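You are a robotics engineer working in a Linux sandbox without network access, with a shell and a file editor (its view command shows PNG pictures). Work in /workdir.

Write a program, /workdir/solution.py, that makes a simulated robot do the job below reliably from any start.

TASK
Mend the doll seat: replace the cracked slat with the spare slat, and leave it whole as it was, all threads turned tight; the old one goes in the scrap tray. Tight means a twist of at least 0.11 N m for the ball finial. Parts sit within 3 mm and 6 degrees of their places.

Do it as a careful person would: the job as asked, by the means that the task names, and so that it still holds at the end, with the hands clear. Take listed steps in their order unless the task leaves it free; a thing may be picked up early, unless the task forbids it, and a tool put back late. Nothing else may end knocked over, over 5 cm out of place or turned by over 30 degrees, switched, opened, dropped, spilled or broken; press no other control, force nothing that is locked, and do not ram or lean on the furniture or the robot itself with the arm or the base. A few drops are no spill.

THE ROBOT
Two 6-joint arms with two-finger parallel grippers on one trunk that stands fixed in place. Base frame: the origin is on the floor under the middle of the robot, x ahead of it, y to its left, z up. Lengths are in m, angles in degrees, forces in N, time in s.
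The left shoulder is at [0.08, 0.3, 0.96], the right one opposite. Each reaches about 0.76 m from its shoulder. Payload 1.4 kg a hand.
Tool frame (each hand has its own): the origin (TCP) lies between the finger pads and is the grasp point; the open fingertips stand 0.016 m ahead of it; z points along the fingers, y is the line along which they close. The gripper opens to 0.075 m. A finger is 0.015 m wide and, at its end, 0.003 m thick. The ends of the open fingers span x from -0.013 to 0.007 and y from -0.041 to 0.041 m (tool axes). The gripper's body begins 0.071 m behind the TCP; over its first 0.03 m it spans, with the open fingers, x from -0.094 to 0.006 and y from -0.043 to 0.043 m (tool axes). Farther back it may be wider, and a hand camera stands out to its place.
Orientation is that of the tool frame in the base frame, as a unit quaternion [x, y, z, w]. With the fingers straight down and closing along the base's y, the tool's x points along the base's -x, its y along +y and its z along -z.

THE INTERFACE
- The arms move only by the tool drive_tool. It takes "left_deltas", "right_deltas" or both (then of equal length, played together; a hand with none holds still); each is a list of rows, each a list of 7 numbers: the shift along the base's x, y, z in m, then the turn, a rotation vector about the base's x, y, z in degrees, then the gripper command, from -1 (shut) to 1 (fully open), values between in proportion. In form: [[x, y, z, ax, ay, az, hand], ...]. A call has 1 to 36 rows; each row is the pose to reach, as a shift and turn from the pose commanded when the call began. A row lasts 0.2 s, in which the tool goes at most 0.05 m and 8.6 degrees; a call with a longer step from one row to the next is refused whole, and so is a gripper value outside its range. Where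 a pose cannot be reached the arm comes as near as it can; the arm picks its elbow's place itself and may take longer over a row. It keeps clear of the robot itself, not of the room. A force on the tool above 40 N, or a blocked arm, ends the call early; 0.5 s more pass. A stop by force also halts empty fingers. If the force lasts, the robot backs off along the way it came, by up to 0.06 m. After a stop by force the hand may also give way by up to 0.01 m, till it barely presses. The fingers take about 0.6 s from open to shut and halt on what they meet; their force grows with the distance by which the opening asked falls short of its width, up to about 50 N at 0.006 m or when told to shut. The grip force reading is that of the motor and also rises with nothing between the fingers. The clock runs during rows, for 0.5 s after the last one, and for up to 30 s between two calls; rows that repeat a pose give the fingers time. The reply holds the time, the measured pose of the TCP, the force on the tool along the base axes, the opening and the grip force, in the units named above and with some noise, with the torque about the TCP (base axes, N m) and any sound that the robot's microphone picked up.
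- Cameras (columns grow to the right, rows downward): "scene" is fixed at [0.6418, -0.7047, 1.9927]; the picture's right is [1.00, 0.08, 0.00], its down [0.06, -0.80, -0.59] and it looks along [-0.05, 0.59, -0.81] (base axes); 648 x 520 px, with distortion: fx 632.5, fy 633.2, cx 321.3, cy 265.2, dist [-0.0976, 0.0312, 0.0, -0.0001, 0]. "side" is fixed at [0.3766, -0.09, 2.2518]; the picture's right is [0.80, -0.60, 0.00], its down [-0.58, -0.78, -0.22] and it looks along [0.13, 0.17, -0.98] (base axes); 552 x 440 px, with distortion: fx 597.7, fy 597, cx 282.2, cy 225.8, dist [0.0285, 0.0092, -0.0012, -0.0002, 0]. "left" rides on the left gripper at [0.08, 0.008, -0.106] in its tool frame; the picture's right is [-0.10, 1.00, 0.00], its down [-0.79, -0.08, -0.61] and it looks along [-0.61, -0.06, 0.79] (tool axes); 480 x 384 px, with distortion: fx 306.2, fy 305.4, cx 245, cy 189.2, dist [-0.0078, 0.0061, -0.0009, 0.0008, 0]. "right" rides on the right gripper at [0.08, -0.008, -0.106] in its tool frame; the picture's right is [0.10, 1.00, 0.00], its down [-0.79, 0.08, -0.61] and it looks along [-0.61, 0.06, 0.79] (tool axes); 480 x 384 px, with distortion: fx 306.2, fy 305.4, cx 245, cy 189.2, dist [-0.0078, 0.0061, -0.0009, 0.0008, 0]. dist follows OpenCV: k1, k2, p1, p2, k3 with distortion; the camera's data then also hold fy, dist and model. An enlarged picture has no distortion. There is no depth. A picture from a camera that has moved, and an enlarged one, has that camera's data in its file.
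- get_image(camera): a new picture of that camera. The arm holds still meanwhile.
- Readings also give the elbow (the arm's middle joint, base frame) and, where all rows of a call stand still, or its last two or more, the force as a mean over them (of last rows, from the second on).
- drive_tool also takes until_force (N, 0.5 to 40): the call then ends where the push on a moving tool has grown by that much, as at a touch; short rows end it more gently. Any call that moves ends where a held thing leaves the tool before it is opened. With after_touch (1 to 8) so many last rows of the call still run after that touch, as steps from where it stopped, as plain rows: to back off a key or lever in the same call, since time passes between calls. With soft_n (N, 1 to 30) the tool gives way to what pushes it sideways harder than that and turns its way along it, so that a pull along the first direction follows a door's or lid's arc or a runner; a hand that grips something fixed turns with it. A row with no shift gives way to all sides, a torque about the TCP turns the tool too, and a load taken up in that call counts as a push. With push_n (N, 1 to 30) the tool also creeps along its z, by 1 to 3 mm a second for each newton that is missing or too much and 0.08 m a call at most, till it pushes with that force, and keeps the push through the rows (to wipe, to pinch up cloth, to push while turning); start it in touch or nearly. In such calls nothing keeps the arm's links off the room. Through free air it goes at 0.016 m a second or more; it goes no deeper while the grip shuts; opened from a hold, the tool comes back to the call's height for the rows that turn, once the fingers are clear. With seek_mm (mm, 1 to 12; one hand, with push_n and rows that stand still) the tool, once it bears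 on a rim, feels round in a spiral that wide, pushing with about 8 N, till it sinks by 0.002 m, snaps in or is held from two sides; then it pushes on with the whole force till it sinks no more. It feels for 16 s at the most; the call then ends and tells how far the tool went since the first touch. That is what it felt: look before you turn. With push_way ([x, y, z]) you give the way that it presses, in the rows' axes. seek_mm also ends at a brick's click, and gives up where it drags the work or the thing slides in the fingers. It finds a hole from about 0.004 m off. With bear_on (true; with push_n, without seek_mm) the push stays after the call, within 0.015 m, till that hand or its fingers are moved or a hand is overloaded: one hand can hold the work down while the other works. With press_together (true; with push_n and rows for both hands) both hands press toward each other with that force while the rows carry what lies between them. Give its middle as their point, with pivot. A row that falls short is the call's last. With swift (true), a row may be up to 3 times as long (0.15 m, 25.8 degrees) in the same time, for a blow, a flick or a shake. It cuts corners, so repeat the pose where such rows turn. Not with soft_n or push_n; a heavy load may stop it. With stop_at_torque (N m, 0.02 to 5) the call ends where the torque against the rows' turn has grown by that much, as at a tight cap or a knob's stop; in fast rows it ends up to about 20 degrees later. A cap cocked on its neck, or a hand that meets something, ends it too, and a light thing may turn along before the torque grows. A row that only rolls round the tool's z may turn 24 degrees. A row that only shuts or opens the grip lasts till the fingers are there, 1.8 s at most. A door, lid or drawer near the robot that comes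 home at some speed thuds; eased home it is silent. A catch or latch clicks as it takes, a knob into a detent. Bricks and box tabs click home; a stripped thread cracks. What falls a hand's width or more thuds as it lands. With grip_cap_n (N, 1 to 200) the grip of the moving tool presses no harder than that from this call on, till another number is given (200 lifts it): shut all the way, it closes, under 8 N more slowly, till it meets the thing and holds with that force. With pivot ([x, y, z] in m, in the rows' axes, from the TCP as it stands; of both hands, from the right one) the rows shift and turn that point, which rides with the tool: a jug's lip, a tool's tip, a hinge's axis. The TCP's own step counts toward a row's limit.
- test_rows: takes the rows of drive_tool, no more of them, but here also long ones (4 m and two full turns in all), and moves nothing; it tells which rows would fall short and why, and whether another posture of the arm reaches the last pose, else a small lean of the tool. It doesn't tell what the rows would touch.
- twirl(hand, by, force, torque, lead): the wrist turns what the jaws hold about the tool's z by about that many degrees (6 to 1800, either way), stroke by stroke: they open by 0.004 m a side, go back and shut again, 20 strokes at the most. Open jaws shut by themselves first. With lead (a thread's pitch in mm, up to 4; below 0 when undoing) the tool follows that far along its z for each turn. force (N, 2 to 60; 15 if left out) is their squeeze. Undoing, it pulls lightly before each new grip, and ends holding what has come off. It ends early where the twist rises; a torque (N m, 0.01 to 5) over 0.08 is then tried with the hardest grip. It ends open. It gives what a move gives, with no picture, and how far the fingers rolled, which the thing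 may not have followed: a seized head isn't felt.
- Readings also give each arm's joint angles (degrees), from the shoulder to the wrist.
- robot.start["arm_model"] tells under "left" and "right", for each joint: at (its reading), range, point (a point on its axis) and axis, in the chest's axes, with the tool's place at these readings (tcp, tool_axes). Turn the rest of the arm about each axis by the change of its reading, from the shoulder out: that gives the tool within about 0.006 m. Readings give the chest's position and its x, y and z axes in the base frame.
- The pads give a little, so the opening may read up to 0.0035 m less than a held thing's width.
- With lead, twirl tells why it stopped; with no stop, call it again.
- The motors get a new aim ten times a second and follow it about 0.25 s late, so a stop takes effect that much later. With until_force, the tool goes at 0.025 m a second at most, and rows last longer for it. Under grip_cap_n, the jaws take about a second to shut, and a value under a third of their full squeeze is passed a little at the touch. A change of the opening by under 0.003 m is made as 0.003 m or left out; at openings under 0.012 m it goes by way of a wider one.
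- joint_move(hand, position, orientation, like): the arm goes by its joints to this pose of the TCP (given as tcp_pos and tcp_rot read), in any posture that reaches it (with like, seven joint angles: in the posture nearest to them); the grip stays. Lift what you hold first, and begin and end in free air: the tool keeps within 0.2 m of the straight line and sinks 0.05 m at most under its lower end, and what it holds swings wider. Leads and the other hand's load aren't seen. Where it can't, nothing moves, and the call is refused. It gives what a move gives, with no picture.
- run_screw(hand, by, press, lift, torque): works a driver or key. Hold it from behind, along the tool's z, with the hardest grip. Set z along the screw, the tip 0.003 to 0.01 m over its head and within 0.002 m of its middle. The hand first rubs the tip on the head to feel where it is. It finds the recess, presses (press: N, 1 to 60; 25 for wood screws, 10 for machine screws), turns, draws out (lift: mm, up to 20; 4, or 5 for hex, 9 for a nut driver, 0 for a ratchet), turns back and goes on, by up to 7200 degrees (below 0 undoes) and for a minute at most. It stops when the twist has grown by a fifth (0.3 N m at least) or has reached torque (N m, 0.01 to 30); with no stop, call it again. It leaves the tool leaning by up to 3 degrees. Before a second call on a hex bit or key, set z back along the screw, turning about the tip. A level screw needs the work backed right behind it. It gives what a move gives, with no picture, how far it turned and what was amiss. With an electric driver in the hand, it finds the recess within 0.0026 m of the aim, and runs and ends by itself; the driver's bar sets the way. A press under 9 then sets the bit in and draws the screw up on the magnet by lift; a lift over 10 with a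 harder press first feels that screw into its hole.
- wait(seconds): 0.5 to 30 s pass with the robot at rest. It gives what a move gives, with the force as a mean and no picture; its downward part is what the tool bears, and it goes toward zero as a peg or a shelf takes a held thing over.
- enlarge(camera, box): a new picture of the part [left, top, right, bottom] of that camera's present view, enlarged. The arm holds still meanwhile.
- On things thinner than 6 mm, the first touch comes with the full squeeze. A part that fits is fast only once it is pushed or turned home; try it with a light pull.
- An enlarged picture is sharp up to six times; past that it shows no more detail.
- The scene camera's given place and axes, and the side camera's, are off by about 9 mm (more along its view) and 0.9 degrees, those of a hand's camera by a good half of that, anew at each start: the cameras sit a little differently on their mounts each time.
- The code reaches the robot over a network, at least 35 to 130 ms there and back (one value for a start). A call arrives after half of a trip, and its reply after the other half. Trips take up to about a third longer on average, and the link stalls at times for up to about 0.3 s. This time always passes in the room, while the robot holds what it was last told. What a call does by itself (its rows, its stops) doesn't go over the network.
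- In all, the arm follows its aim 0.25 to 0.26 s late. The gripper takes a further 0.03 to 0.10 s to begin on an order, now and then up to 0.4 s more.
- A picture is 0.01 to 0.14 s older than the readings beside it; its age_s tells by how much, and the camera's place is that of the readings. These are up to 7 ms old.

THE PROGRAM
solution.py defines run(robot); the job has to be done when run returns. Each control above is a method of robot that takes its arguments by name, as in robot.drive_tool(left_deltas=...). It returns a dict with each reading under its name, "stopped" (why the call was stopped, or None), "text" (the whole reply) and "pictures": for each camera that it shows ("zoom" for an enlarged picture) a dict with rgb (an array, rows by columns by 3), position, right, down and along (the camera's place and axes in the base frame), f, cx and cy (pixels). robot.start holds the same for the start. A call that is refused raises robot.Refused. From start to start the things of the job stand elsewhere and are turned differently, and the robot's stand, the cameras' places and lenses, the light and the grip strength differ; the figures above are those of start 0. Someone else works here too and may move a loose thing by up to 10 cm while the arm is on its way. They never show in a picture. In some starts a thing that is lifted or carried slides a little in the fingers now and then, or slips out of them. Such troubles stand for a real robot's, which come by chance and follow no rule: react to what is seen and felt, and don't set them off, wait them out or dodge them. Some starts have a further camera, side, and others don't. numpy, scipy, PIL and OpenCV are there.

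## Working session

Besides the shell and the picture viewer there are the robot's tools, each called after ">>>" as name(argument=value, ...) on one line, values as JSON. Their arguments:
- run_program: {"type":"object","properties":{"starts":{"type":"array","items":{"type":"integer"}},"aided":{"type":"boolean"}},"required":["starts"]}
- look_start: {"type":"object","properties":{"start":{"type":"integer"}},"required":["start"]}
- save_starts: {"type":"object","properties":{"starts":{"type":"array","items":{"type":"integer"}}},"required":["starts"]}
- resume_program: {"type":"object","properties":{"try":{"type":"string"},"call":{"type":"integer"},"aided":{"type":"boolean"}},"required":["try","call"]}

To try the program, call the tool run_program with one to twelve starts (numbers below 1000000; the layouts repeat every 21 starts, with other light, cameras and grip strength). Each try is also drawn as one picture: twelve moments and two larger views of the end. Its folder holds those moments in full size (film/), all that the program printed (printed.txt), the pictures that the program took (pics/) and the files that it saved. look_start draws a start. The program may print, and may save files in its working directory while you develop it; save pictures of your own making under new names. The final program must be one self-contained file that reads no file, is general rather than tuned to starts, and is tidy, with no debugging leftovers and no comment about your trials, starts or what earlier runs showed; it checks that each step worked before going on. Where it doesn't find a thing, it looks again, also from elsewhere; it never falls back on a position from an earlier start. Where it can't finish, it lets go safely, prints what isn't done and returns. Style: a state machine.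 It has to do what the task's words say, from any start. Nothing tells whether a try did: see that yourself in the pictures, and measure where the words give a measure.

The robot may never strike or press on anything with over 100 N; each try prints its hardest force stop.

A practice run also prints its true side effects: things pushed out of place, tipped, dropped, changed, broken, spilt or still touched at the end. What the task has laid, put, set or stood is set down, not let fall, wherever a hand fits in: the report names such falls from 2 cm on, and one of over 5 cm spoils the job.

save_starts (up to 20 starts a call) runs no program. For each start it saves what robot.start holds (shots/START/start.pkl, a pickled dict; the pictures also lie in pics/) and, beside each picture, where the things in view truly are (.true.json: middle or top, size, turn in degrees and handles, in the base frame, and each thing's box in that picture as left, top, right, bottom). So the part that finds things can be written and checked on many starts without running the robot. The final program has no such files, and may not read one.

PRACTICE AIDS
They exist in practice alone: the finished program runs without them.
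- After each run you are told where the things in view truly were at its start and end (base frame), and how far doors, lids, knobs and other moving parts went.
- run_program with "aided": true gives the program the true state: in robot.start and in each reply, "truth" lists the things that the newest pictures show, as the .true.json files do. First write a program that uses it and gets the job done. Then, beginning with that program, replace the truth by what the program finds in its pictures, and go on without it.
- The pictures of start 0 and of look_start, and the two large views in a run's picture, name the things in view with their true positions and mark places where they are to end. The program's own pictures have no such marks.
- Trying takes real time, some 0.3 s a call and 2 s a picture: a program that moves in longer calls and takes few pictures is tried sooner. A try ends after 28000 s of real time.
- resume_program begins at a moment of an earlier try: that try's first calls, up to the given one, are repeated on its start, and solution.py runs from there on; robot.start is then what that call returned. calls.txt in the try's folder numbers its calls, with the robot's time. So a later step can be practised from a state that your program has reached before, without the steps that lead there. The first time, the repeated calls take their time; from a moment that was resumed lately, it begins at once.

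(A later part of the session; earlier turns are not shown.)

>>> run_program(starts=[45,46,56,57,58,59,60,61,62,63,64,65], aided=true)

```text
start 45: the program ran to its end; ended at 2666 s after 1799 calls; force stops 0; side effects: none; picture: runs/069_start45/film.png
truly, at the start (base frame, m): doll seat frame middle [0.446, 0.089, 0.815], turned -19.0 degrees; spare slat middle [0.291, 0.289, 0.746], turned -40.0 degrees; back slat middle [0.465, 0.145, 0.835], turned -19.0 degrees; back slat middle [0.465, 0.145, 0.869], turned -19.0 degrees; top rail middle [0.465, 0.145, 0.903], turned -19.0 degrees; ball finial middle [0.396, 0.168, 0.916], turned -19.0 degrees; ball finial middle [0.533, 0.122, 0.916], turned -19.0 degrees; cracked slat middle [0.465, 0.145, 0.801], turned -19.0 degrees; scrap top [0.737, -0.176, 0.724], turned -66.0 degrees; slat stand middle [0.311, 0.312, 0.73], turned -40.0 degrees; scrap tray middle [0.737, -0.176, 0.737], turned -66.0 degrees
truly, at the end (base frame, m): doll seat frame middle [0.445, 0.095, 0.815], turned -19.0 degrees; spare slat middle [0.464, 0.151, 0.801], turned -19.0 degrees; back slat middle [0.464, 0.151, 0.835], turned -19.0 degrees; back slat middle [0.464, 0.151, 0.869], turned -19.0 degrees; top rail middle [0.464, 0.151, 0.903], turned -19.0 degrees; ball finial middle [0.396, 0.175, 0.916], turned 102.0 degrees; ball finial middle [0.532, 0.128, 0.916], turned 38.0 degrees; cracked slat middle [0.74, -0.185, 0.728], turned 97.0 degrees; scrap top [0.737, -0.177, 0.724], turned -65.0 degrees; slat stand middle [0.311, 0.313, 0.73], turned -40.0 degrees
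park: the left arm cannot reach [0.58 0.35 0.77]
fit: the right finial does not go on its stud
fit: the right finial does not go on its stud
Done: the seat is mended.

start 46: the program ran to its end; ended at 2531 s after 1655 calls; force stops 0; side effects: none; picture: runs/069_start46/film.png
truly, at the start (base frame, m): doll seat frame middle [0.444, 0.078, 0.815], turned 2.0 degrees; spare slat middle [0.199, 0.287, 0.746], turned -37.0 degrees; back slat middle [0.442, 0.137, 0.835], turned 2.0 degrees; back slat middle [0.442, 0.137, 0.869], turned 2.0 degrees; top rail middle [0.442, 0.137, 0.903], turned 2.0 degrees; ball finial middle [0.37, 0.134, 0.916], turned 2.0 degrees; ball finial middle [0.514, 0.14, 0.916], turned 2.0 degrees; cracked slat middle [0.442, 0.137, 0.801], turned 2.0 degrees; scrap top [0.636, -0.122, 0.724], turned -56.0 degrees; slat stand middle [0.216, 0.311, 0.73], turned -37.0 degrees; scrap tray middle [0.636, -0.122, 0.737], turned -56.0 degrees
truly, at the end (base frame, m): doll seat frame middle [0.449, 0.081, 0.815], turned 3.0 degrees; spare slat middle [0.445, 0.139, 0.801], turned 3.0 degrees; back slat middle [0.445, 0.139, 0.835], turned 3.0 degrees; back slat middle [0.445, 0.14, 0.869], turned 3.0 degrees; top rail middle [0.445, 0.139, 0.903], turned 3.0 degrees; ball finial middle [0.374, 0.135, 0.916], turned 95.0 degrees; ball finial middle [0.517, 0.144, 0.916], turned 21.0 degrees; cracked slat middle [0.648, -0.136, 0.741], turned 120.0 degrees; scrap top [0.633, -0.125, 0.724], turned -56.0 degrees; glue bottle middle [0.28, 0.803, 1.106], turned -45.0 degrees; slat stand middle [0.217, 0.311, 0.73], turned -37.0 degrees; scrap tray middle [0.633, -0.125, 0.737], turned -56.0 degrees
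park: the slat stand is not to be seen
park: the slat stand is not to be seen
Done: the seat is mended.

start 56: the program ran to its end; ended at 2356 s after 1507 calls; force stops 0; side effects: none; picture: runs/069_start56/film.png
truly, at the start (base frame, m): doll seat frame middle [0.436, 0.119, 0.815], turned -87.0 degrees; spare slat middle [0.27, 0.366, 0.746], turned -61.0 degrees; back slat middle [0.495, 0.122, 0.835], turned -87.0 degrees; back slat middle [0.495, 0.122, 0.869], turned -87.0 degrees; top rail middle [0.495, 0.122, 0.903], turned -87.0 degrees; ball finial middle [0.492, 0.194, 0.916], turned -87.0 degrees; ball finial middle [0.498, 0.05, 0.916], turned -87.0 degrees; cracked slat middle [0.495, 0.122, 0.801], turned -87.0 degrees; scrap top [0.691, -0.104, 0.724], turned -23.0 degrees; slat stand middle [0.296, 0.381, 0.73], turned -61.0 degrees; scrap tray middle [0.691, -0.104, 0.737], turned -23.0 degrees
truly, at the end (base frame, m): doll seat frame middle [0.433, 0.098, 0.815], turned -73.0 degrees; spare slat middle [0.49, 0.115, 0.801], turned -73.0 degrees; back slat middle [0.49, 0.115, 0.835], turned -73.0 degrees; back slat middle [0.489, 0.115, 0.869], turned -73.0 degrees; top rail middle [0.489, 0.115, 0.903], turned -73.0 degrees; ball finial middle [0.469, 0.184, 0.916], turned 6.0 degrees; ball finial middle [0.51, 0.047, 0.916], turned -51.0 degrees; cracked slat middle [0.705, -0.097, 0.728], turned 111.0 degrees; scrap top [0.689, -0.105, 0.724], turned -23.0 degrees; slat stand middle [0.297, 0.381, 0.73], turned -61.0 degrees
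Done: the seat is mended.

start 57: the program ran to its end; ended at 3053 s after 2012 calls; force stops 0; side effects: none; picture: runs/069_start57/film.png
truly, at the start (base frame, m): doll seat frame middle [0.485, 0.122, 0.815], turned -7.0 degrees; spare slat middle [0.275, 0.286, 0.746], turned -52.0 degrees; back slat middle [0.493, 0.18, 0.835], turned -7.0 degrees; back slat middle [0.493, 0.18, 0.869], turned -7.0 degrees; top rail middle [0.493, 0.18, 0.903], turned -7.0 degrees; ball finial middle [0.421, 0.189, 0.916], turned -7.0 degrees; ball finial middle [0.564, 0.171, 0.916], turned -7.0 degrees; cracked slat middle [0.493, 0.18, 0.801], turned -7.0 degrees; scrap top [0.76, -0.163, 0.724], turned -45.0 degrees; slat stand middle [0.298, 0.304, 0.73], turned -52.0 degrees; scrap tray middle [0.76, -0.163, 0.737], turned -45.0 degrees
truly, at the end (base frame, m): doll seat frame middle [0.489, 0.131, 0.815], turned -6.0 degrees; spare slat middle [0.495, 0.19, 0.801], turned -5.0 degrees; back slat middle [0.495, 0.19, 0.835], turned -5.0 degrees; back slat middle [0.495, 0.19, 0.869], turned -5.0 degrees; top rail middle [0.494, 0.19, 0.903], turned -6.0 degrees; ball finial middle [0.423, 0.197, 0.916], turned 65.0 degrees; ball finial middle [0.566, 0.183, 0.916], turned -4.0 degrees; cracked slat middle [0.779, -0.17, 0.728], turned 76.0 degrees; scrap top [0.763, -0.163, 0.724], turned -45.0 degrees; slat stand middle [0.299, 0.305, 0.73], turned -52.0 degrees
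park: the slat stand is not to be seen
fetch: the spare slat is not between the fingers
fetch: the spare slat is not between the fingers
park: the slat stand is not to be seen
park: the slat stand is not to be seen
Done: the seat is mended.

start 58: the program ran to its end; ended at 2449 s after 1485 calls; force stops 0; side effects: none; picture: runs/069_start58/film.png
truly, at the start (base frame, m): doll seat frame middle [0.429, 0.099, 0.815], turned -64.0 degrees; spare slat middle [0.22, 0.299, 0.746], turned -38.0 degrees; back slat middle [0.482, 0.125, 0.835], turned -64.0 degrees; back slat middle [0.482, 0.125, 0.869], turned -64.0 degrees; top rail middle [0.482, 0.125, 0.903], turned -64.0 degrees; ball finial middle [0.45, 0.19, 0.916], turned -64.0 degrees; ball finial middle [0.514, 0.061, 0.916], turned -64.0 degrees; cracked slat middle [0.482, 0.125, 0.801], turned -64.0 degrees; scrap top [0.709, -0.148, 0.724], turned -77.0 degrees; slat stand middle [0.238, 0.322, 0.73], turned -38.0 degrees; scrap tray middle [0.709, -0.148, 0.737], turned -77.0 degrees
truly, at the end (base frame, m): doll seat frame middle [0.435, 0.099, 0.815], turned -60.0 degrees; spare slat middle [0.487, 0.127, 0.801], turned -60.0 degrees; back slat middle [0.487, 0.127, 0.835], turned -60.0 degrees; back slat middle [0.487, 0.127, 0.869], turned -60.0 degrees; top rail middle [0.486, 0.127, 0.903], turned -60.0 degrees; ball finial middle [0.451, 0.19, 0.916], turned 29.0 degrees; ball finial middle [0.523, 0.066, 0.916], turned -152.0 degrees; cracked slat middle [0.72, -0.157, 0.728], turned 100.0 degrees; scrap top [0.708, -0.149, 0.724], turned -77.0 degrees; slat stand middle [0.238, 0.322, 0.73], turned -38.0 degrees
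park: the slat stand is not to be seen
fit: the left finial has not caught on its thread
Done: the seat is mended.

start 59: the program ran to its end; ended at 2419 s after 1608 calls; force stops 0; side effects: none; picture: runs/069_start59/film.png
truly, at the start (base frame, m): doll seat frame middle [0.468, 0.306, 0.815], turned -86.0 degrees; spare slat middle [0.21, 0.453, 0.746], turned -46.0 degrees; back slat middle [0.527, 0.311, 0.835], turned -86.0 degrees; back slat middle [0.527, 0.311, 0.869], turned -86.0 degrees; top rail middle [0.527, 0.311, 0.903], turned -86.0 degrees; ball finial middle [0.521, 0.382, 0.916], turned -86.0 degrees; ball finial middle [0.532, 0.239, 0.916], turned -86.0 degrees; cracked slat middle [0.527, 0.311, 0.801], turned -86.0 degrees; scrap top [0.654, 0.015, 0.724], turned -67.0 degrees; slat stand middle [0.231, 0.474, 0.73], turned -46.0 degrees; scrap tray middle [0.654, 0.015, 0.737], turned -67.0 degrees
truly, at the end (base frame, m): doll seat frame middle [0.466, 0.309, 0.815], turned -85.0 degrees; spare slat middle [0.525, 0.314, 0.801], turned 95.0 degrees; back slat middle [0.525, 0.314, 0.835], turned -85.0 degrees; back slat middle [0.525, 0.314, 0.869], turned -85.0 degrees; top rail middle [0.526, 0.315, 0.903], turned -85.0 degrees; ball finial middle [0.519, 0.386, 0.916], turned 3.0 degrees; ball finial middle [0.532, 0.243, 0.916], turned -27.0 degrees; cracked slat middle [0.671, 0.007, 0.728], turned 112.0 degrees; scrap top [0.652, 0.014, 0.724], turned -67.0 degrees; slat stand middle [0.232, 0.474, 0.73], turned -46.0 degrees
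fetch: the left arm cannot reach [0.53 0.53 0.75]
fetch: the left arm cannot reach [0.55 0.53 0.76]
Done: the seat is mended.

start 60: the program ran to its end; ended at 2141 s after 1402 calls; force stops 0; side effects: none; picture: runs/069_start60/film.png
truly, at the start (base frame, m): doll seat frame middle [0.388, 0.084, 0.815], turned 18.0 degrees; spare slat middle [0.2, 0.285, 0.746], turned -48.0 degrees; back slat middle [0.37, 0.14, 0.835], turned 18.0 degrees; back slat middle [0.37, 0.14, 0.869], turned 18.0 degrees; top rail middle [0.37, 0.14, 0.903], turned 18.0 degrees; ball finial middle [0.301, 0.118, 0.916], turned 18.0 degrees; ball finial middle [0.438, 0.162, 0.916], turned 18.0 degrees; cracked slat middle [0.37, 0.14, 0.801], turned 18.0 degrees; scrap top [0.585, -0.113, 0.724], turned -55.0 degrees; slat stand middle [0.222, 0.305, 0.73], turned -48.0 degrees; scrap tray middle [0.585, -0.113, 0.737], turned -55.0 degrees
truly, at the end (base frame, m): doll seat frame middle [0.393, 0.078, 0.815], turned 18.0 degrees; spare slat middle [0.375, 0.134, 0.801], turned 18.0 degrees; back slat middle [0.374, 0.135, 0.835], turned 18.0 degrees; back slat middle [0.374, 0.135, 0.869], turned 18.0 degrees; top rail middle [0.375, 0.134, 0.903], turned 18.0 degrees; ball finial middle [0.306, 0.112, 0.916], turned 102.0 degrees; ball finial middle [0.443, 0.157, 0.916], turned 119.0 degrees; cracked slat middle [0.596, -0.134, 0.741], turned 112.0 degrees; scrap top [0.585, -0.113, 0.724], turned -55.0 degrees; slat stand middle [0.223, 0.306, 0.73], turned -48.0 degrees; scrap tray middle [0.585, -0.113, 0.737], turned -55.0 degrees
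fetch: the left hand does not get where it should
Done: the seat is mended.

start 61: the program ran to its end; ended at 2266 s after 1450 calls; force stops 0; side effects: none; picture: runs/069_start61/film.png
truly, at the start (base frame, m): doll seat frame middle [0.513, 0.309, 0.815], turned 12.0 degrees; spare slat middle [0.216, 0.444, 0.746], turned -63.0 degrees; back slat middle [0.501, 0.367, 0.835], turned 12.0 degrees; back slat middle [0.501, 0.367, 0.869], turned 12.0 degrees; top rail middle [0.501, 0.367, 0.903], turned 12.0 degrees; ball finial middle [0.43, 0.352, 0.916], turned 12.0 degrees; ball finial middle [0.571, 0.382, 0.916], turned 12.0 degrees; cracked slat middle [0.501, 0.367, 0.801], turned 12.0 degrees; scrap top [0.61, -0.006, 0.724], turned -46.0 degrees; slat stand middle [0.243, 0.457, 0.73], turned -63.0 degrees; scrap tray middle [0.61, -0.006, 0.737], turned -46.0 degrees
truly, at the end (base frame, m): doll seat frame middle [0.508, 0.324, 0.815], turned 10.0 degrees; spare slat middle [0.498, 0.382, 0.801], turned -169.0 degrees; back slat middle [0.498, 0.382, 0.835], turned 11.0 degrees; back slat middle [0.497, 0.382, 0.869], turned 11.0 degrees; top rail middle [0.497, 0.382, 0.903], turned -170.0 degrees; ball finial middle [0.427, 0.369, 0.916], turned 113.0 degrees; ball finial middle [0.568, 0.396, 0.916], turned 46.0 degrees; cracked slat middle [0.622, -0.026, 0.728], turned 105.0 degrees; scrap top [0.61, -0.007, 0.724], turned -46.0 degrees; slat stand middle [0.244, 0.458, 0.73], turned -63.0 degrees
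fetch: the top rail is not to be seen
Done: the seat is mended.

start 62: the program ran to its end; ended at 2353 s after 1544 calls; force stops 0; side effects: none; picture: runs/069_start62/film.png
truly, at the start (base frame, m): doll seat frame middle [0.44, 0.114, 0.815], turned -101.0 degrees; spare slat middle [0.315, 0.363, 0.746], turned -49.0 degrees; back slat middle [0.498, 0.102, 0.835], turned -101.0 degrees; back slat middle [0.498, 0.102, 0.869], turned -101.0 degrees; top rail middle [0.498, 0.102, 0.903], turned -101.0 degrees; ball finial middle [0.512, 0.173, 0.916], turned -101.0 degrees; ball finial middle [0.484, 0.032, 0.916], turned -101.0 degrees; cracked slat middle [0.498, 0.102, 0.801], turned -101.0 degrees; scrap top [0.704, -0.069, 0.724], turned -26.0 degrees; slat stand middle [0.337, 0.383, 0.73], turned -49.0 degrees; scrap tray middle [0.704, -0.069, 0.737], turned -26.0 degrees
truly, at the end (base frame, m): doll seat frame middle [0.441, 0.122, 0.815], turned -102.0 degrees; spare slat middle [0.498, 0.11, 0.801], turned -102.0 degrees; back slat middle [0.498, 0.11, 0.835], turned -102.0 degrees; back slat middle [0.498, 0.11, 0.869], turned -102.0 degrees; top rail middle [0.498, 0.11, 0.903], turned -102.0 degrees; ball finial middle [0.513, 0.181, 0.916], turned -16.0 degrees; ball finial middle [0.484, 0.04, 0.916], turned -45.0 degrees; cracked slat middle [0.712, -0.073, 0.728], turned 105.0 degrees; scrap top [0.697, -0.074, 0.724], turned -23.0 degrees; slat stand middle [0.337, 0.383, 0.73], turned -49.0 degrees
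Done: the seat is mended.

start 63: the program ran to its end; ended at 2316 s after 1513 calls; force stops 0; side effects: none; picture: runs/069_start63/film.png
truly, at the start (base frame, m): doll seat frame middle [0.509, 0.222, 0.815], turned 30.0 degrees; spare slat middle [0.203, 0.344, 0.746], turned -63.0 degrees; back slat middle [0.479, 0.273, 0.835], turned 30.0 degrees; back slat middle [0.479, 0.273, 0.869], turned 30.0 degrees; top rail middle [0.479, 0.273, 0.903], turned 30.0 degrees; ball finial middle [0.417, 0.237, 0.916], turned 30.0 degrees; ball finial middle [0.542, 0.309, 0.916], turned 30.0 degrees; cracked slat middle [0.479, 0.273, 0.801], turned 30.0 degrees; scrap top [0.683, -0.094, 0.724], turned -41.0 degrees; slat stand middle [0.23, 0.358, 0.73], turned -63.0 degrees; scrap tray middle [0.683, -0.094, 0.737], turned -41.0 degrees
truly, at the end (base frame, m): doll seat frame middle [0.52, 0.236, 0.815], turned 37.0 degrees; spare slat middle [0.485, 0.283, 0.801], turned 38.0 degrees; back slat middle [0.484, 0.283, 0.835], turned 38.0 degrees; back slat middle [0.484, 0.283, 0.869], turned 38.0 degrees; top rail middle [0.484, 0.282, 0.903], turned 38.0 degrees; ball finial middle [0.427, 0.239, 0.916], turned 94.0 degrees; ball finial middle [0.542, 0.327, 0.916], turned 110.0 degrees; cracked slat middle [0.692, -0.097, 0.728], turned -73.0 degrees; scrap top [0.685, -0.095, 0.724], turned -41.0 degrees; slat stand middle [0.231, 0.358, 0.73], turned -63.0 degrees
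park: the slat stand is not to be seen
Done: the seat is mended.

start 64: the program ran to its end; ended at 2338 s after 1425 calls; force stops 0; side effects: none; picture: runs/069_start64/film.png
truly, at the start (base frame, m): doll seat frame middle [0.433, 0.063, 0.815], turned -55.0 degrees; back slat middle [0.481, 0.097, 0.835], turned -55.0 degrees; back slat middle [0.481, 0.097, 0.869], turned -55.0 degrees; top rail middle [0.481, 0.097, 0.903], turned -55.0 degrees; ball finial middle [0.44, 0.156, 0.916], turned -55.0 degrees; ball finial middle [0.523, 0.038, 0.916], turned -55.0 degrees; cracked slat middle [0.481, 0.097, 0.801], turned -55.0 degrees; scrap top [0.652, -0.16, 0.724], turned -47.0 degrees; slat stand middle [0.249, 0.296, 0.73], turned -38.0 degrees; scrap tray middle [0.652, -0.16, 0.737], turned -47.0 degrees
truly, at the end (base frame, m): doll seat frame middle [0.444, 0.067, 0.815], turned -56.0 degrees; spare slat middle [0.493, 0.1, 0.801], turned 124.0 degrees; back slat middle [0.492, 0.1, 0.835], turned -56.0 degrees; back slat middle [0.492, 0.1, 0.869], turned -56.0 degrees; top rail middle [0.493, 0.1, 0.903], turned -56.0 degrees; ball finial middle [0.452, 0.16, 0.916], turned 42.0 degrees; ball finial middle [0.533, 0.041, 0.916], turned -29.0 degrees; cracked slat middle [0.674, -0.167, 0.728], turned 106.0 degrees; scrap top [0.65, -0.161, 0.724], turned -46.0 degrees; slat stand middle [0.25, 0.297, 0.73], turned -38.0 degrees; scrap tray middle [0.65, -0.161, 0.737], turned -46.0 degrees
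Done: the seat is mended.

start 65: the program ran to its end; ended at 2249 s after 1471 calls; force stops 0; side effects: none; picture: runs/069_start65/film.png
truly, at the start (base frame, m): doll seat frame middle [0.501, 0.189, 0.815], turned -7.0 degrees; spare slat middle [0.256, 0.422, 0.746], turned -53.0 degrees; back slat middle [0.508, 0.248, 0.835], turned -7.0 degrees; back slat middle [0.508, 0.248, 0.869], turned -7.0 degrees; top rail middle [0.508, 0.248, 0.903], turned -7.0 degrees; ball finial middle [0.437, 0.257, 0.916], turned -7.0 degrees; ball finial middle [0.579, 0.239, 0.916], turned -7.0 degrees; cracked slat middle [0.508, 0.248, 0.801], turned -7.0 degrees; scrap top [0.688, -0.031, 0.724], turned -38.0 degrees; slat stand middle [0.28, 0.44, 0.73], turned -53.0 degrees; scrap tray middle [0.688, -0.031, 0.737], turned -38.0 degrees
truly, at the end (base frame, m): doll seat frame middle [0.502, 0.198, 0.815], turned -7.0 degrees; spare slat middle [0.509, 0.257, 0.801], turned 173.0 degrees; back slat middle [0.509, 0.257, 0.835], turned -7.0 degrees; back slat middle [0.509, 0.257, 0.869], turned -7.0 degrees; top rail middle [0.509, 0.256, 0.903], turned -7.0 degrees; ball finial middle [0.438, 0.265, 0.916], turned 169.0 degrees; ball finial middle [0.581, 0.248, 0.916], turned 37.0 degrees; cracked slat middle [0.7, -0.028, 0.728], turned 107.0 degrees; scrap top [0.687, -0.032, 0.724], turned -37.0 degrees; slat stand middle [0.28, 0.441, 0.73], turned -53.0 degrees; scrap tray middle [0.687, -0.032, 0.737], turned -37.0 degrees; doll seat leaflet middle [0.902, 0.144, 0.853], turned -37.0 degrees
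Done: the seat is mended.
```

```bash
cd /workdir/runs; for s in 46 57 58 63; do grep -B2 "TROUBLE.*slat stand is not" 069_start$s/log.txt | grep look | cut -c1-190; done; echo; echo 57; awk '/fetch spare slat/,/park spare/' 069_start57/log.txt | cut -c1-170 | head -50; echo 60; grep -B12 "TROUBLE" 069_start60/log.txt | cut -c1-170; echo 59; grep -B5 "TROUBLE" 069_start59/log.txt | cut -c1-170
```

```text
      look#430 [-0.1 -0.1  0.8  2.8  1.  -0. ] seat [455. 154.] 8 seat:51/63 stand:62/116 cracke:9/9 topsla:28/31 toprai:107/110 rightf:1/1 leftfi:26/28
      look#431 [-0.1 -0.1  0.8  2.8  1.  -0. ] seat [455. 153.] 8 seat:51/63 stand:52/116 cracke:8/8 topsla:27/32 toprai:109/110 leftfi:25/28
TROUBLE 793.5 park Missing('the slat stand is not to be seen') ['park', 'set_down', 'measure', 'look', 'look']
      look#505 [-0.4 -0.4  0.8  2.9  0.8 -0.3] seat [454. 151.] 8 seat:49/54 stand:149/253 topsla:161/185 toprai:104/104
      look#507 [-0.4 -0.4  0.8  2.9  0.8 -0.3] seat [454. 151.] 8 seat:55/62 stand:60/139 tray:0/14 cracke:0/1 topsla:41/45 toprai:109/112
TROUBLE 918.5 park Missing('the slat stand is not to be seen') ['park', 'set_down', 'look', 'look']
      look#499 [-1.2 -0.  -0.9 -1.9 -1.7 -2.5] seat [498. 179.] -9 seat:82/99 stand:36/76 tray:1/1 cracke:18/22 middle:20/26 topsla:23/26 toprai:39/46 leftfi:1/1 spares:18/19
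      look#501 [-1.2 -0.  -0.9 -1.9 -1.7 -2.5] seat [500. 179.] -8 seat:38/46 stand:22/88 middle:38/39 topsla:101/106 toprai:106/111
TROUBLE 881.2 park Missing('the slat stand is not to be seen') ['park', 'set_down', 'travel', 'look', 'look']
      look#873 [ 0.  -0.3 -0.6 -2.1 -1.2 -2. ] seat [496. 180.] -8 seat:88/107 stand:4/43 tray:1/2 middle:8/8 topsla:29/32 toprai:40/45 spares:44/48
TROUBLE 1516.0 park Missing('the slat stand is not to be seen') ['park', 'set_down', 'travel', 'look', 'look']
      look#942 [-0.2  0.1 -0.4 -1.7 -1.5 -1.6] seat [496. 180.] -8 seat:121/141 stand:0/41 tray:1/2 topsla:11/12 toprai:25/27 spares:45/51
TROUBLE 1627.1 park Missing('the slat stand is not to be seen') ['park', 'set_down', 'travel', 'look', 'look']
      look#450 [-0.7  0.5 -0.7  1.9 -1.7  2.2] seat [478. 125.] -59 seat:43/45 stand:72/98 middle:42/47 topsla:96/100 toprai:104/104
      look#451 [-0.7  0.5 -0.7  1.9 -1.7  2.2] seat [478. 125.] -59 seat:44/46 stand:33/97 middle:43/47 topsla:94/96 toprai:103/103
TROUBLE 863.8 park Missing('the slat stand is not to be seen') ['park', 'set_down', 'measure', 'look', 'look']
      look#432 [ 1.4  0.6 -0.4  1.6  2.2  1.4] seat [479. 264.] 40 seat:71/77 stand:70/73 tray:1/1 cracke:22/28 middle:22/27 topsla:22/24 toprai:40/41 spares:16/17
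      look#434 [ 1.4  0.6 -0.4  1.6  2.2  1.4] seat [480. 264.] 41 seat:28/34 stand:39/89 middle:31/32 topsla:82/99 toprai:106/106
TROUBLE 814.3 park Missing('the slat stand is not to be seen') ['park', 'set_down', 'travel', 'look', 'look']

57
## cp 654 fetch spare slat t=1156.0
1156 fetch by left [-22.    0.   32.5   0.  -15.    0. ]
      look#659 [-0.7  0.1 -0.9 -2.2 -1.4 -2.4] seat [496. 179.] -9 seat:97/119 stand:46/91 tray:21/21 middle:10/17 topsla:24/28 toprai:32/36 spares:19/19
      look#661 [-0.7  0.1 -0.9 -2.  -1.3 -2.3] seat [497. 179.] -9 seat:10/14 stand:71/116 middle:6/6 spares:39/49
1167 align [ 0.41  0.32 -3.26 -0.07 -0.7   0.44]
      look#663 [-1.5 -0.3 -1.3 -2.8 -2.3 -1.4] seat [497. 180.] -9 seat:0/6 stand:70/113 middle:0/3 spares:77/96
1169 align [ 0.97  2.41 -0.17  1.09  1.04 -0.73]
      look#670 [-1.5 -0.4 -1.4 -2.9 -2.4 -1.4] seat [497. 179.] -9 seat:0/6 stand:65/110 middle:1/3 spares:41/53
1176 align [ 1.95 -2.55 -0.39  0.28  1.5  -0.06]
      look#677 [-1.4 -0.3 -1.3 -2.7 -1.8 -1.8] seat [496. 179.] -9 seat:1/8 stand:70/114 middle:0/2 spares:43/56
1182 align [ 0.4  -1.23 -1.61  0.44  1.83 -0.03]
      look#684 [-1.3 -0.3 -1.2 -2.6 -1.5 -1.9] seat [496. 179.] -9 seat:1/6 stand:72/113 middle:0/1 spares:48/59
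1188 align [ 0.45 -0.32  0.08  0.62  1.41  0.01]
TROUBLE 1189.9 fetch Missing('the spare slat is not between the fingers') ['fetch', 'take', 'close_on', 'clasp']
## cp 685 recover  t=1189.9
## cp 693 search spare slat t=1206.7
## cp 746 shots t=1289.6
      truth ('cracked', 779, -170, 728, 76.0, 90)
1290 find spare slat 202 213 6 [276. 284. 729.] 0 128
## cp 746 fetch spare slat t=1289.6
1290 fetch by left [ 16.    -0.    33.    31.26  -0.   177.27]
      look#752 [-0.2 -0.5 -0.6 -1.9 -1.3 -2.1] seat [496. 180.] -9 seat:110/138 stand:43/89 tray:17/21 middle:7/8 topsla:19/22 toprai:24/27 spares:13/14
      look#754 [-0.3 -0.4 -0.5 -2.  -1.3 -2. ] seat [498. 180.] -10 seat:36/46 stand:69/117 middle:5/5 spares:46/60
1329 align [ 4.55 -0.64 -1.96  0.01 -0.51  0.  ]
      look#761 [-0.3 -0.4 -0.6 -2.  -1.4 -1.9] seat [499. 180.] -10 seat:34/47 stand:73/122 middle:6/7 spares:44/51
1335 align [ 1.23 -0.33 -2.27  0.29  0.39  0.08]
      look#763 [-0.9 -0.8 -1.  -2.9 -2.2 -1.4] seat [501. 183.] -9 seat:5/18 stand:63/117 middle:0/2 spares:81/91
1337 align [ 3.08  0.73  0.21  1.1   0.72 -0.15]
      look#770 [-1.1 -0.7 -0.9 -2.8 -1.9 -1.9] seat [500. 183.] -9 seat:5/19 stand:79/120 middle:0/4 spares:45/54
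1344 align [ 0.85 -0.85 -0.52  0.55  1.19 -0.09]
      look#776 [-0.9 -0.5 -0.9 -2.6 -1.3 -2.4] seat [500. 182.] -9 seat:6/18 stand:71/119 middle:0/3 spares:39/52
1349 align [ 1.28 -2.34 -1.79  0.13  1.06  0.16]
      look#782 [-0.7 -0.5 -0.8 -2.4 -1.  -2.4] seat [500. 182.] -10 seat:6/19 stand:69/122 middle:0/2 spares:44/52
1354 align [-0.77  0.36 -0.26  0.71  0.92 -0.07]
TROUBLE 1355.8 fetch Missing('the spare slat is not between the fingers') ['fetch', 'take', 'close_on', 'clasp']
## cp 783 recover  t=1355.8
## cp 791 search spare slat t=1372.5
## cp 844 shots t=1455.4
      truth ('cracked', 779, -170, 728, 76.0, 90)
1455 find spare slat 195 205 6 [276. 285. 729.] 0 128
## cp 844 fetch spare slat t=1455.4
1455 fetch by left [  0.   0.  32.   0.   0. 180.]
      look#851 [ 0.1 -0.3 -0.5 -2.  -1.3 -1.8] seat [497. 180.] -9 seat:63/89 stand:58/87 middle:20/34 topsla:49/51 toprai:29/34 spares:23/24
      look#853 [ 0.  -0.3 -0.5 -2.  -1.4 -1.8] seat [497. 180.] -9 stand:66/106 spares:54/56
1495 align [ 1.77  0.22 -2.43  0.09 -0.29 -0.37]
      look#855 [-0.  -0.3 -0.5 -2.  -1.4 -1.8] seat [497. 180.] -9 stand:68/101 spares:58/65
1497 align [ 2.32 -0.11  1.01  0.07 -0.6   0.45]
      look#862 [-0.  -0.3 -0.5 -2.  -1.2 -2. ] seat [497. 180.] -9 stand:82/127 spares:66/69
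1503 align [-0.63 -0.4   1.14 -0.47  0.55  0.2 ]
      look#864 [-0.  -0.4 -0.5 -2.  -1.2 -2. ] seat [497. 180.] -9 stand:70/100 spares:32/34
60
1063 align [ 5.84  3.08 -1.5   1.04 -1.54 -0.1 ]
      look#657 [-0.5 -0.2 -0.4 -3.   1.2 -0.4] seat [375. 130.] 20 seat:14/15 stand:52/60 middle:40/44 topsla:65/75 toprai:63/65 spares:53/53
1064 align [ 5.85  3.06 -1.51  1.01 -1.53 -0.09]
      look#659 [-0.5 -0.2 -0.4 -3.   1.2 -0.3] seat [375. 129.] 20 seat:15/16 stand:53/60 middle:39/44 topsla:67/76 toprai:61/65 spares:53/53
1066 align [ 5.89  3.03 -1.51  1.09 -1.56 -0.08]
      look#661 [-0.5 -0.1 -0.4 -3.   1.3 -0.4] seat [376. 130.] 19 seat:16/16 stand:52/59 middle:44/47 topsla:69/79 toprai:61/65 spares:50/51
1068 align [ 5.76  3.33 -1.51  0.38 -1.7   0.34]
      look#663 [-0.5 -0.1 -0.4 -3.   1.3 -0.4] seat [376. 130.] 19 seat:16/16 stand:49/60 middle:43/45 topsla:72/79 toprai:63/64 spares:51/51
1069 align [ 5.83  3.22 -1.52  0.64 -1.52  0.18]
      look#665 [-0.5 -0.1 -0.4 -3.   1.3 -0.4] seat [376. 130.] 19 seat:17/17 stand:49/61 middle:38/44 topsla:69/83 toprai:62/64 spares:52/52
1071 align [ 5.84  3.21 -1.45  0.77 -1.4   0.16]
      look#667 [-0.5 -0.1 -0.4 -3.   1.4 -0.3] seat [376. 130.] 19 seat:17/17 stand:50/60 middle:40/44 topsla:72/79 toprai:63/64 spares:50/52
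TROUBLE 1072.2 fetch Trouble('the left hand does not get where it should') ['fetch', 'take', 'close_on', 'align']
59
1886 align [ 5.34  3.47  7.84  0.19 -1.57 -0.46]
      look#1284 [-1.1  0.1  0.2  3.   0.5 -0.3] seat [489. 331.] -62 rightf:26/26
1888 align [ -3.8   -2.   -11.8   -1.43   0.62  -0.63]
      look#1286 [-0.7  0.   0.1  2.9  1.1  0.1] seat [489. 331.] -62 rightf:27/27
1890 align [ 1.36  0.57  2.51 -0.41 -0.77 -0.12]
TROUBLE 1889.8 fetch Trouble('the left arm cannot reach [0.53 0.53 0.75]') ['fetch', 'take', 'close_on', 'move', 'plan']
--
      look#1404 [-1.3  0.1 -1.   3.   1.6 -1. ] seat [488. 332.] -62 rightf:26/29
2052 align [ 0.69 -0.57  1.28 -1.37 -0.56  0.23]
      look#1411 [-1.2  0.1 -1.   3.   1.7 -1. ] seat [488. 332.] -62 rightf:28/30
2059 align [ 0.57  0.23 -0.13 -1.11 -0.57  0.17]
      look#1413 [-1.4  0.2 -0.8  3.2  2.  -1.1] seat [488. 332.] -62 rightf:16/18
TROUBLE 2061.1 fetch Trouble('the left arm cannot reach [0.55 0.53 0.76]') ['fetch', 'lift', 'move', 'plan']
```

```bash
cd /workdir/runs; echo 45; grep -B5 "TROUBLE.*park" 069_start45/log.txt | cut -c1-170; awk '/cp .* fetch right finial/,/tighten right finial/' 069_start45/log.txt | grep -v "look#\|align\|sink" | cut -c1-170 | sed "s/('doll se', [^)]*) //" | head -64; echo 58; awk '/cp .* fit left finial/,/tighten left finial/' 069_start58/log.txt | grep -v "look#\|align\|sink" | cut -c1-170 | head -34
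```

```text
45
## cp 155 park right finial t=352.5
352 place [180.   190.     0.    -0.15  -0.04  56.22]
      look#160 [-0.3 -0.   0.4 -1.4  0.9 -0.5] seat [463. 150.] -16 stand:41/41 rightf:21/21
      look#162 [-3.2 -0.7  2.3 -5.2 -2.9 -3.5] seat [463. 150.] -16 stand:95/95 rightf:21/21
      look#164 [-3.2 -0.9  2.1 -5.5 -3.8 -3.6] seat [463. 150.] -16 stand:92/92 rightf:115/120
TROUBLE 362.0 park Trouble('the left arm cannot reach [0.58 0.35 0.77]') ['park', 'set_down', 'move', 'plan']
## cp 1344 fetch right finial t=2009.1
2009 fetch by left [-0.2  -0.98 26.1   0.    0.   78.18]
## cp 1367 fit right finial t=2034.1
2053 PECK [-0.77  0.07 -0.29] spot [-0.93  0.08] cot 0.52 drop 0.00 next [ 0.4 -0. ]
      truth ('ball fi', 429, 210, 922, 96.0, 0) ('ball fi', 553, 137, 916, 26.0, 0)
2071 PECK [-0.49 -0.26 -0.42] spot [-0.71 -0.25] cot 0.52 drop 0.00 next [ 0.6 -0. ]
      truth ('ball fi', 429, 210, 922, 96.0, 1) ('ball fi', 553, 137, 916, 26.0, 0)
2089 PECK [ 1.04 -1.25  2.42] spot [ 2.33 -1.34] cot 0.53 drop 0.00 next [0.6 0.1]
      truth ('ball fi', 430, 211, 925, 96.0, 1) ('ball fi', 553, 137, 916, 26.0, 0)
2104 PECK [-0.81 -0.09  0.2 ] spot [-0.25 -0.12] cot 0.52 drop 0.86 next [ 0.4 -0. ]
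      truth ('ball fi', 430, 210, 923, 96.0, 0) ('ball fi', 554, 137, 916, 26.0, 0)
2122 PECK [-0.61  0.02 -0.13] spot [-0.39  0.01] cot 0.53 drop 0.55 next [ 0.4 -0. ]
      truth ('ball fi', 431, 211, 922, 96.0, 0) ('ball fi', 554, 136, 916, 26.0, 0)
2136 PECK [-0.43 -0.44 -0.31] spot [-0.43 -0.44] cot 0.53 drop 0.31 next [ 0.6 -0. ]
      truth ('ball fi', 432, 211, 922, 96.0, 0) ('ball fi', 554, 136, 916, 25.0, 0)
2151 PECK [-0.3  -0.21 -0.52] spot [-0.28 -0.21] cot 0.53 drop 0.57 next [ 0.6 -0. ]
      truth ('ball fi', 432, 212, 922, 95.0, 0) ('ball fi', 555, 136, 916, 25.0, 0)
TROUBLE 2159.1 fit Trouble('the right finial does not go on its stud') ['fit', 'perch']
## cp 1479 recover  t=2159.1
## cp 1486 fit right finial t=2166.3
2181 PECK [-0.76 -0.08 -0.2 ] spot [-0.87 -0.07] cot 0.52 drop 0.00 next [ 0.5 -0. ]
      truth ('ball fi', 433, 213, 922, 95.0, 0) ('ball fi', 555, 136, 916, 25.0, 0)
2200 PECK [-0.49  0.08 -0.83] spot [-0.62  0.08] cot 0.53 drop 0.59 next [ 0.4 -0. ]
      truth ('ball fi', 434, 214, 922, 94.0, 0) ('ball fi', 555, 136, 916, 24.0, 0)
2219 PECK [-0.52  0.05 -0.83] spot [-0.57  0.05] cot 0.54 drop 0.74 next [ 0.4 -0. ]
      truth ('ball fi', 436, 215, 922, 94.0, 0) ('ball fi', 556, 136, 916, 23.0, 0)
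2237 PECK [-0.54  0.05 -0.92] spot [-0.89  0.07] cot 0.55 drop 0.27 next [ 0.5 -0. ]
      truth ('ball fi', 437, 215, 922, 94.0, 0) ('ball fi', 556, 135, 916, 23.0, 0)
2254 PECK [-0.2   0.09 -1.45] spot [-0.77  0.1 ] cot 0.55 drop 0.42 next [ 0.5 -0. ]
      truth ('ball fi', 438, 216, 922, 94.0, 0) ('ball fi', 557, 135, 916, 23.0, 0)
2265 PECK [-0.13  0.04 -1.67] spot [-0.92  0.06] cot 0.56 drop 0.26 next [ 0.6 -0. ]
      truth ('ball fi', 439, 217, 922, 95.0, 0) ('ball fi', 557, 134, 916, 22.0, 0)
2282 PECK [ 0.2  -0.35 -1.72] spot [-0.67 -0.34] cot 0.57 drop 0.22 next [ 0.6 -0. ]
      truth ('ball fi', 441, 218, 922, 95.0, 0) ('ball fi', 559, 135, 916, 22.0, 0)
TROUBLE 2294.3 fit Trouble('the right finial does not go on its stud') ['fit', 'perch']
## cp 1601 recover  t=2294.3
2305 out 5.4 [ 1.35 -1.03 16.78 -0.05  0.03 -0.36]
      truth ('ball fi', 442, 217, 932, 94.0, 0) ('ball fi', 558, 134, 916, 21.0, 0)
## cp 1610 fit right finial t=2304.6
2326 PECK [0.26 1.46 1.98] spot [1.37 1.41] cot 0.56 drop 0.00 next [ 0.2 -0. ]
      truth ('ball fi', 440, 220, 925, 96.0, 1) ('ball fi', 558, 134, 916, 21.0, 0)
2339 PECK [-0.46  0.   -0.68] spot [ 0.37 -0.05] cot 0.55 drop 2.19 next [-0.1 -0. ]
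      truth ('ball fi', 442, 218, 922, 96.0, 0) ('ball fi', 559, 134, 916, 21.0, 0)
2348 seen 5.63 [-0.48  0.94  6.7 ] 0.3
      truth ('ball fi', 442, 221, 921, -72.0, 0) ('ball fi', 558, 136, 916, 21.0, 0)
## cp 1650 tighten right finial t=2347.9
58
## cp 961 fit left finial t=1560.4
1588 PECK [-1.25  2.44  0.76] spot [0.04 2.45] cot 1.71 drop 0.00 next [ 0.7 -0. ]
      truth ('doll se', 425, 94, 815, -59.0, 0) ('ball fi', 499, 363, 735, -17.0, 0) ('ball fi', 510, 64, 925, -30.0, 3)
1597 PECK [ 0.23 -1.8   2.28] spot [ 4.19 -1.8 ] cot 1.73 drop 0.00 next [ 0.7 -0. ]
      truth ('doll se', 425, 94, 815, -59.0, 0) ('ball fi', 499, 363, 735, -17.0, 0) ('ball fi', 514, 61, 926, -30.0, 2)
1615 PECK [-1.12 -4.09  6.21] spot [ 9.31 -4.1 ] cot 1.68 drop 0.00 next [ 0.7 -0. ]
      truth ('doll se', 425, 94, 815, -59.0, 0) ('ball fi', 499, 363, 735, -17.0, 0) ('ball fi', 513, 58, 930, -30.0, 2)
1628 PECK [-9.26 -0.37  1.15] spot [-2.52 -0.36] cot 1.55 drop 3.21 next [ 0.6 -0. ]
      truth ('doll se', 425, 94, 815, -59.0, 0) ('ball fi', 499, 363, 735, -17.0, 0) ('ball fi', 505, 58, 925, -29.0, 1)
1635 seen 5.79 [0.42 2.35 2.78] 2.4
      truth ('doll se', 425, 94, 815, -59.0, 0) ('ball fi', 499, 363, 735, -17.0, 0) ('ball fi', 513, 72, 925, -139.0, 1)
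1640 lift 19.7
      truth ('doll se', 425, 94, 815, -59.0, 0) ('ball fi', 499, 363, 735, -17.0, 0) ('ball fi', 515, 71, 939, -139.0, 1)
TROUBLE 1639.8 fit Trouble('the left finial has not caught on its thread') ['fit', 'start_thread']
## cp 1031 recover  t=1639.8
## cp 1036 fit left finial t=1648.7
1673 PECK [-2.03  2.46 -3.98] spot [-8.63  2.41] cot 1.66 drop 0.00 next [ 0.7 -0. ]
      truth ('doll se', 425, 94, 815, -59.0, 0) ('ball fi', 499, 363, 735, -17.0, 0) ('ball fi', 503, 61, 925, -35.0, 4)
1690 PECK [ 5.24  0.53 -3.26] spot [-0.64  0.49] cot 1.80 drop 0.00 next [ 1.1 -0. ]
      truth ('doll se', 425, 94, 815, -59.0, 0) ('ball fi', 499, 363, 735, -17.0, 0) ('ball fi', 511, 62, 924, -35.0, 6)
1703 PECK [ 5.89 -0.42 -1.45] spot [ 3.24 -0.44] cot 1.83 drop 0.00 next [ 1.1 -0. ]
      truth ('doll se', 425, 94, 815, -59.0, 0) ('ball fi', 499, 363, 735, -17.0, 0) ('ball fi', 513, 61, 925, -34.0, 6)
1719 PECK [ 1.46  0.3  -2.66] spot [0.27 0.29] cot 1.79 drop 2.00 next [ 1.2 -0. ]
      truth ('doll se', 425, 94, 815, -59.0, 0) ('ball fi', 499, 363, 735, -17.0, 0) ('ball fi', 511, 61, 923, -34.0, 7)
1726 seen 5.79 [-1.34  0.9   8.01] 0.6
      truth ('doll se', 425, 94, 815, -59.0, 0) ('ball fi', 499, 363, 735, -17.0, 0) ('ball fi', 512, 64, 923, -143.0, 6)
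## cp 1108 tighten left finial t=1725.6
```

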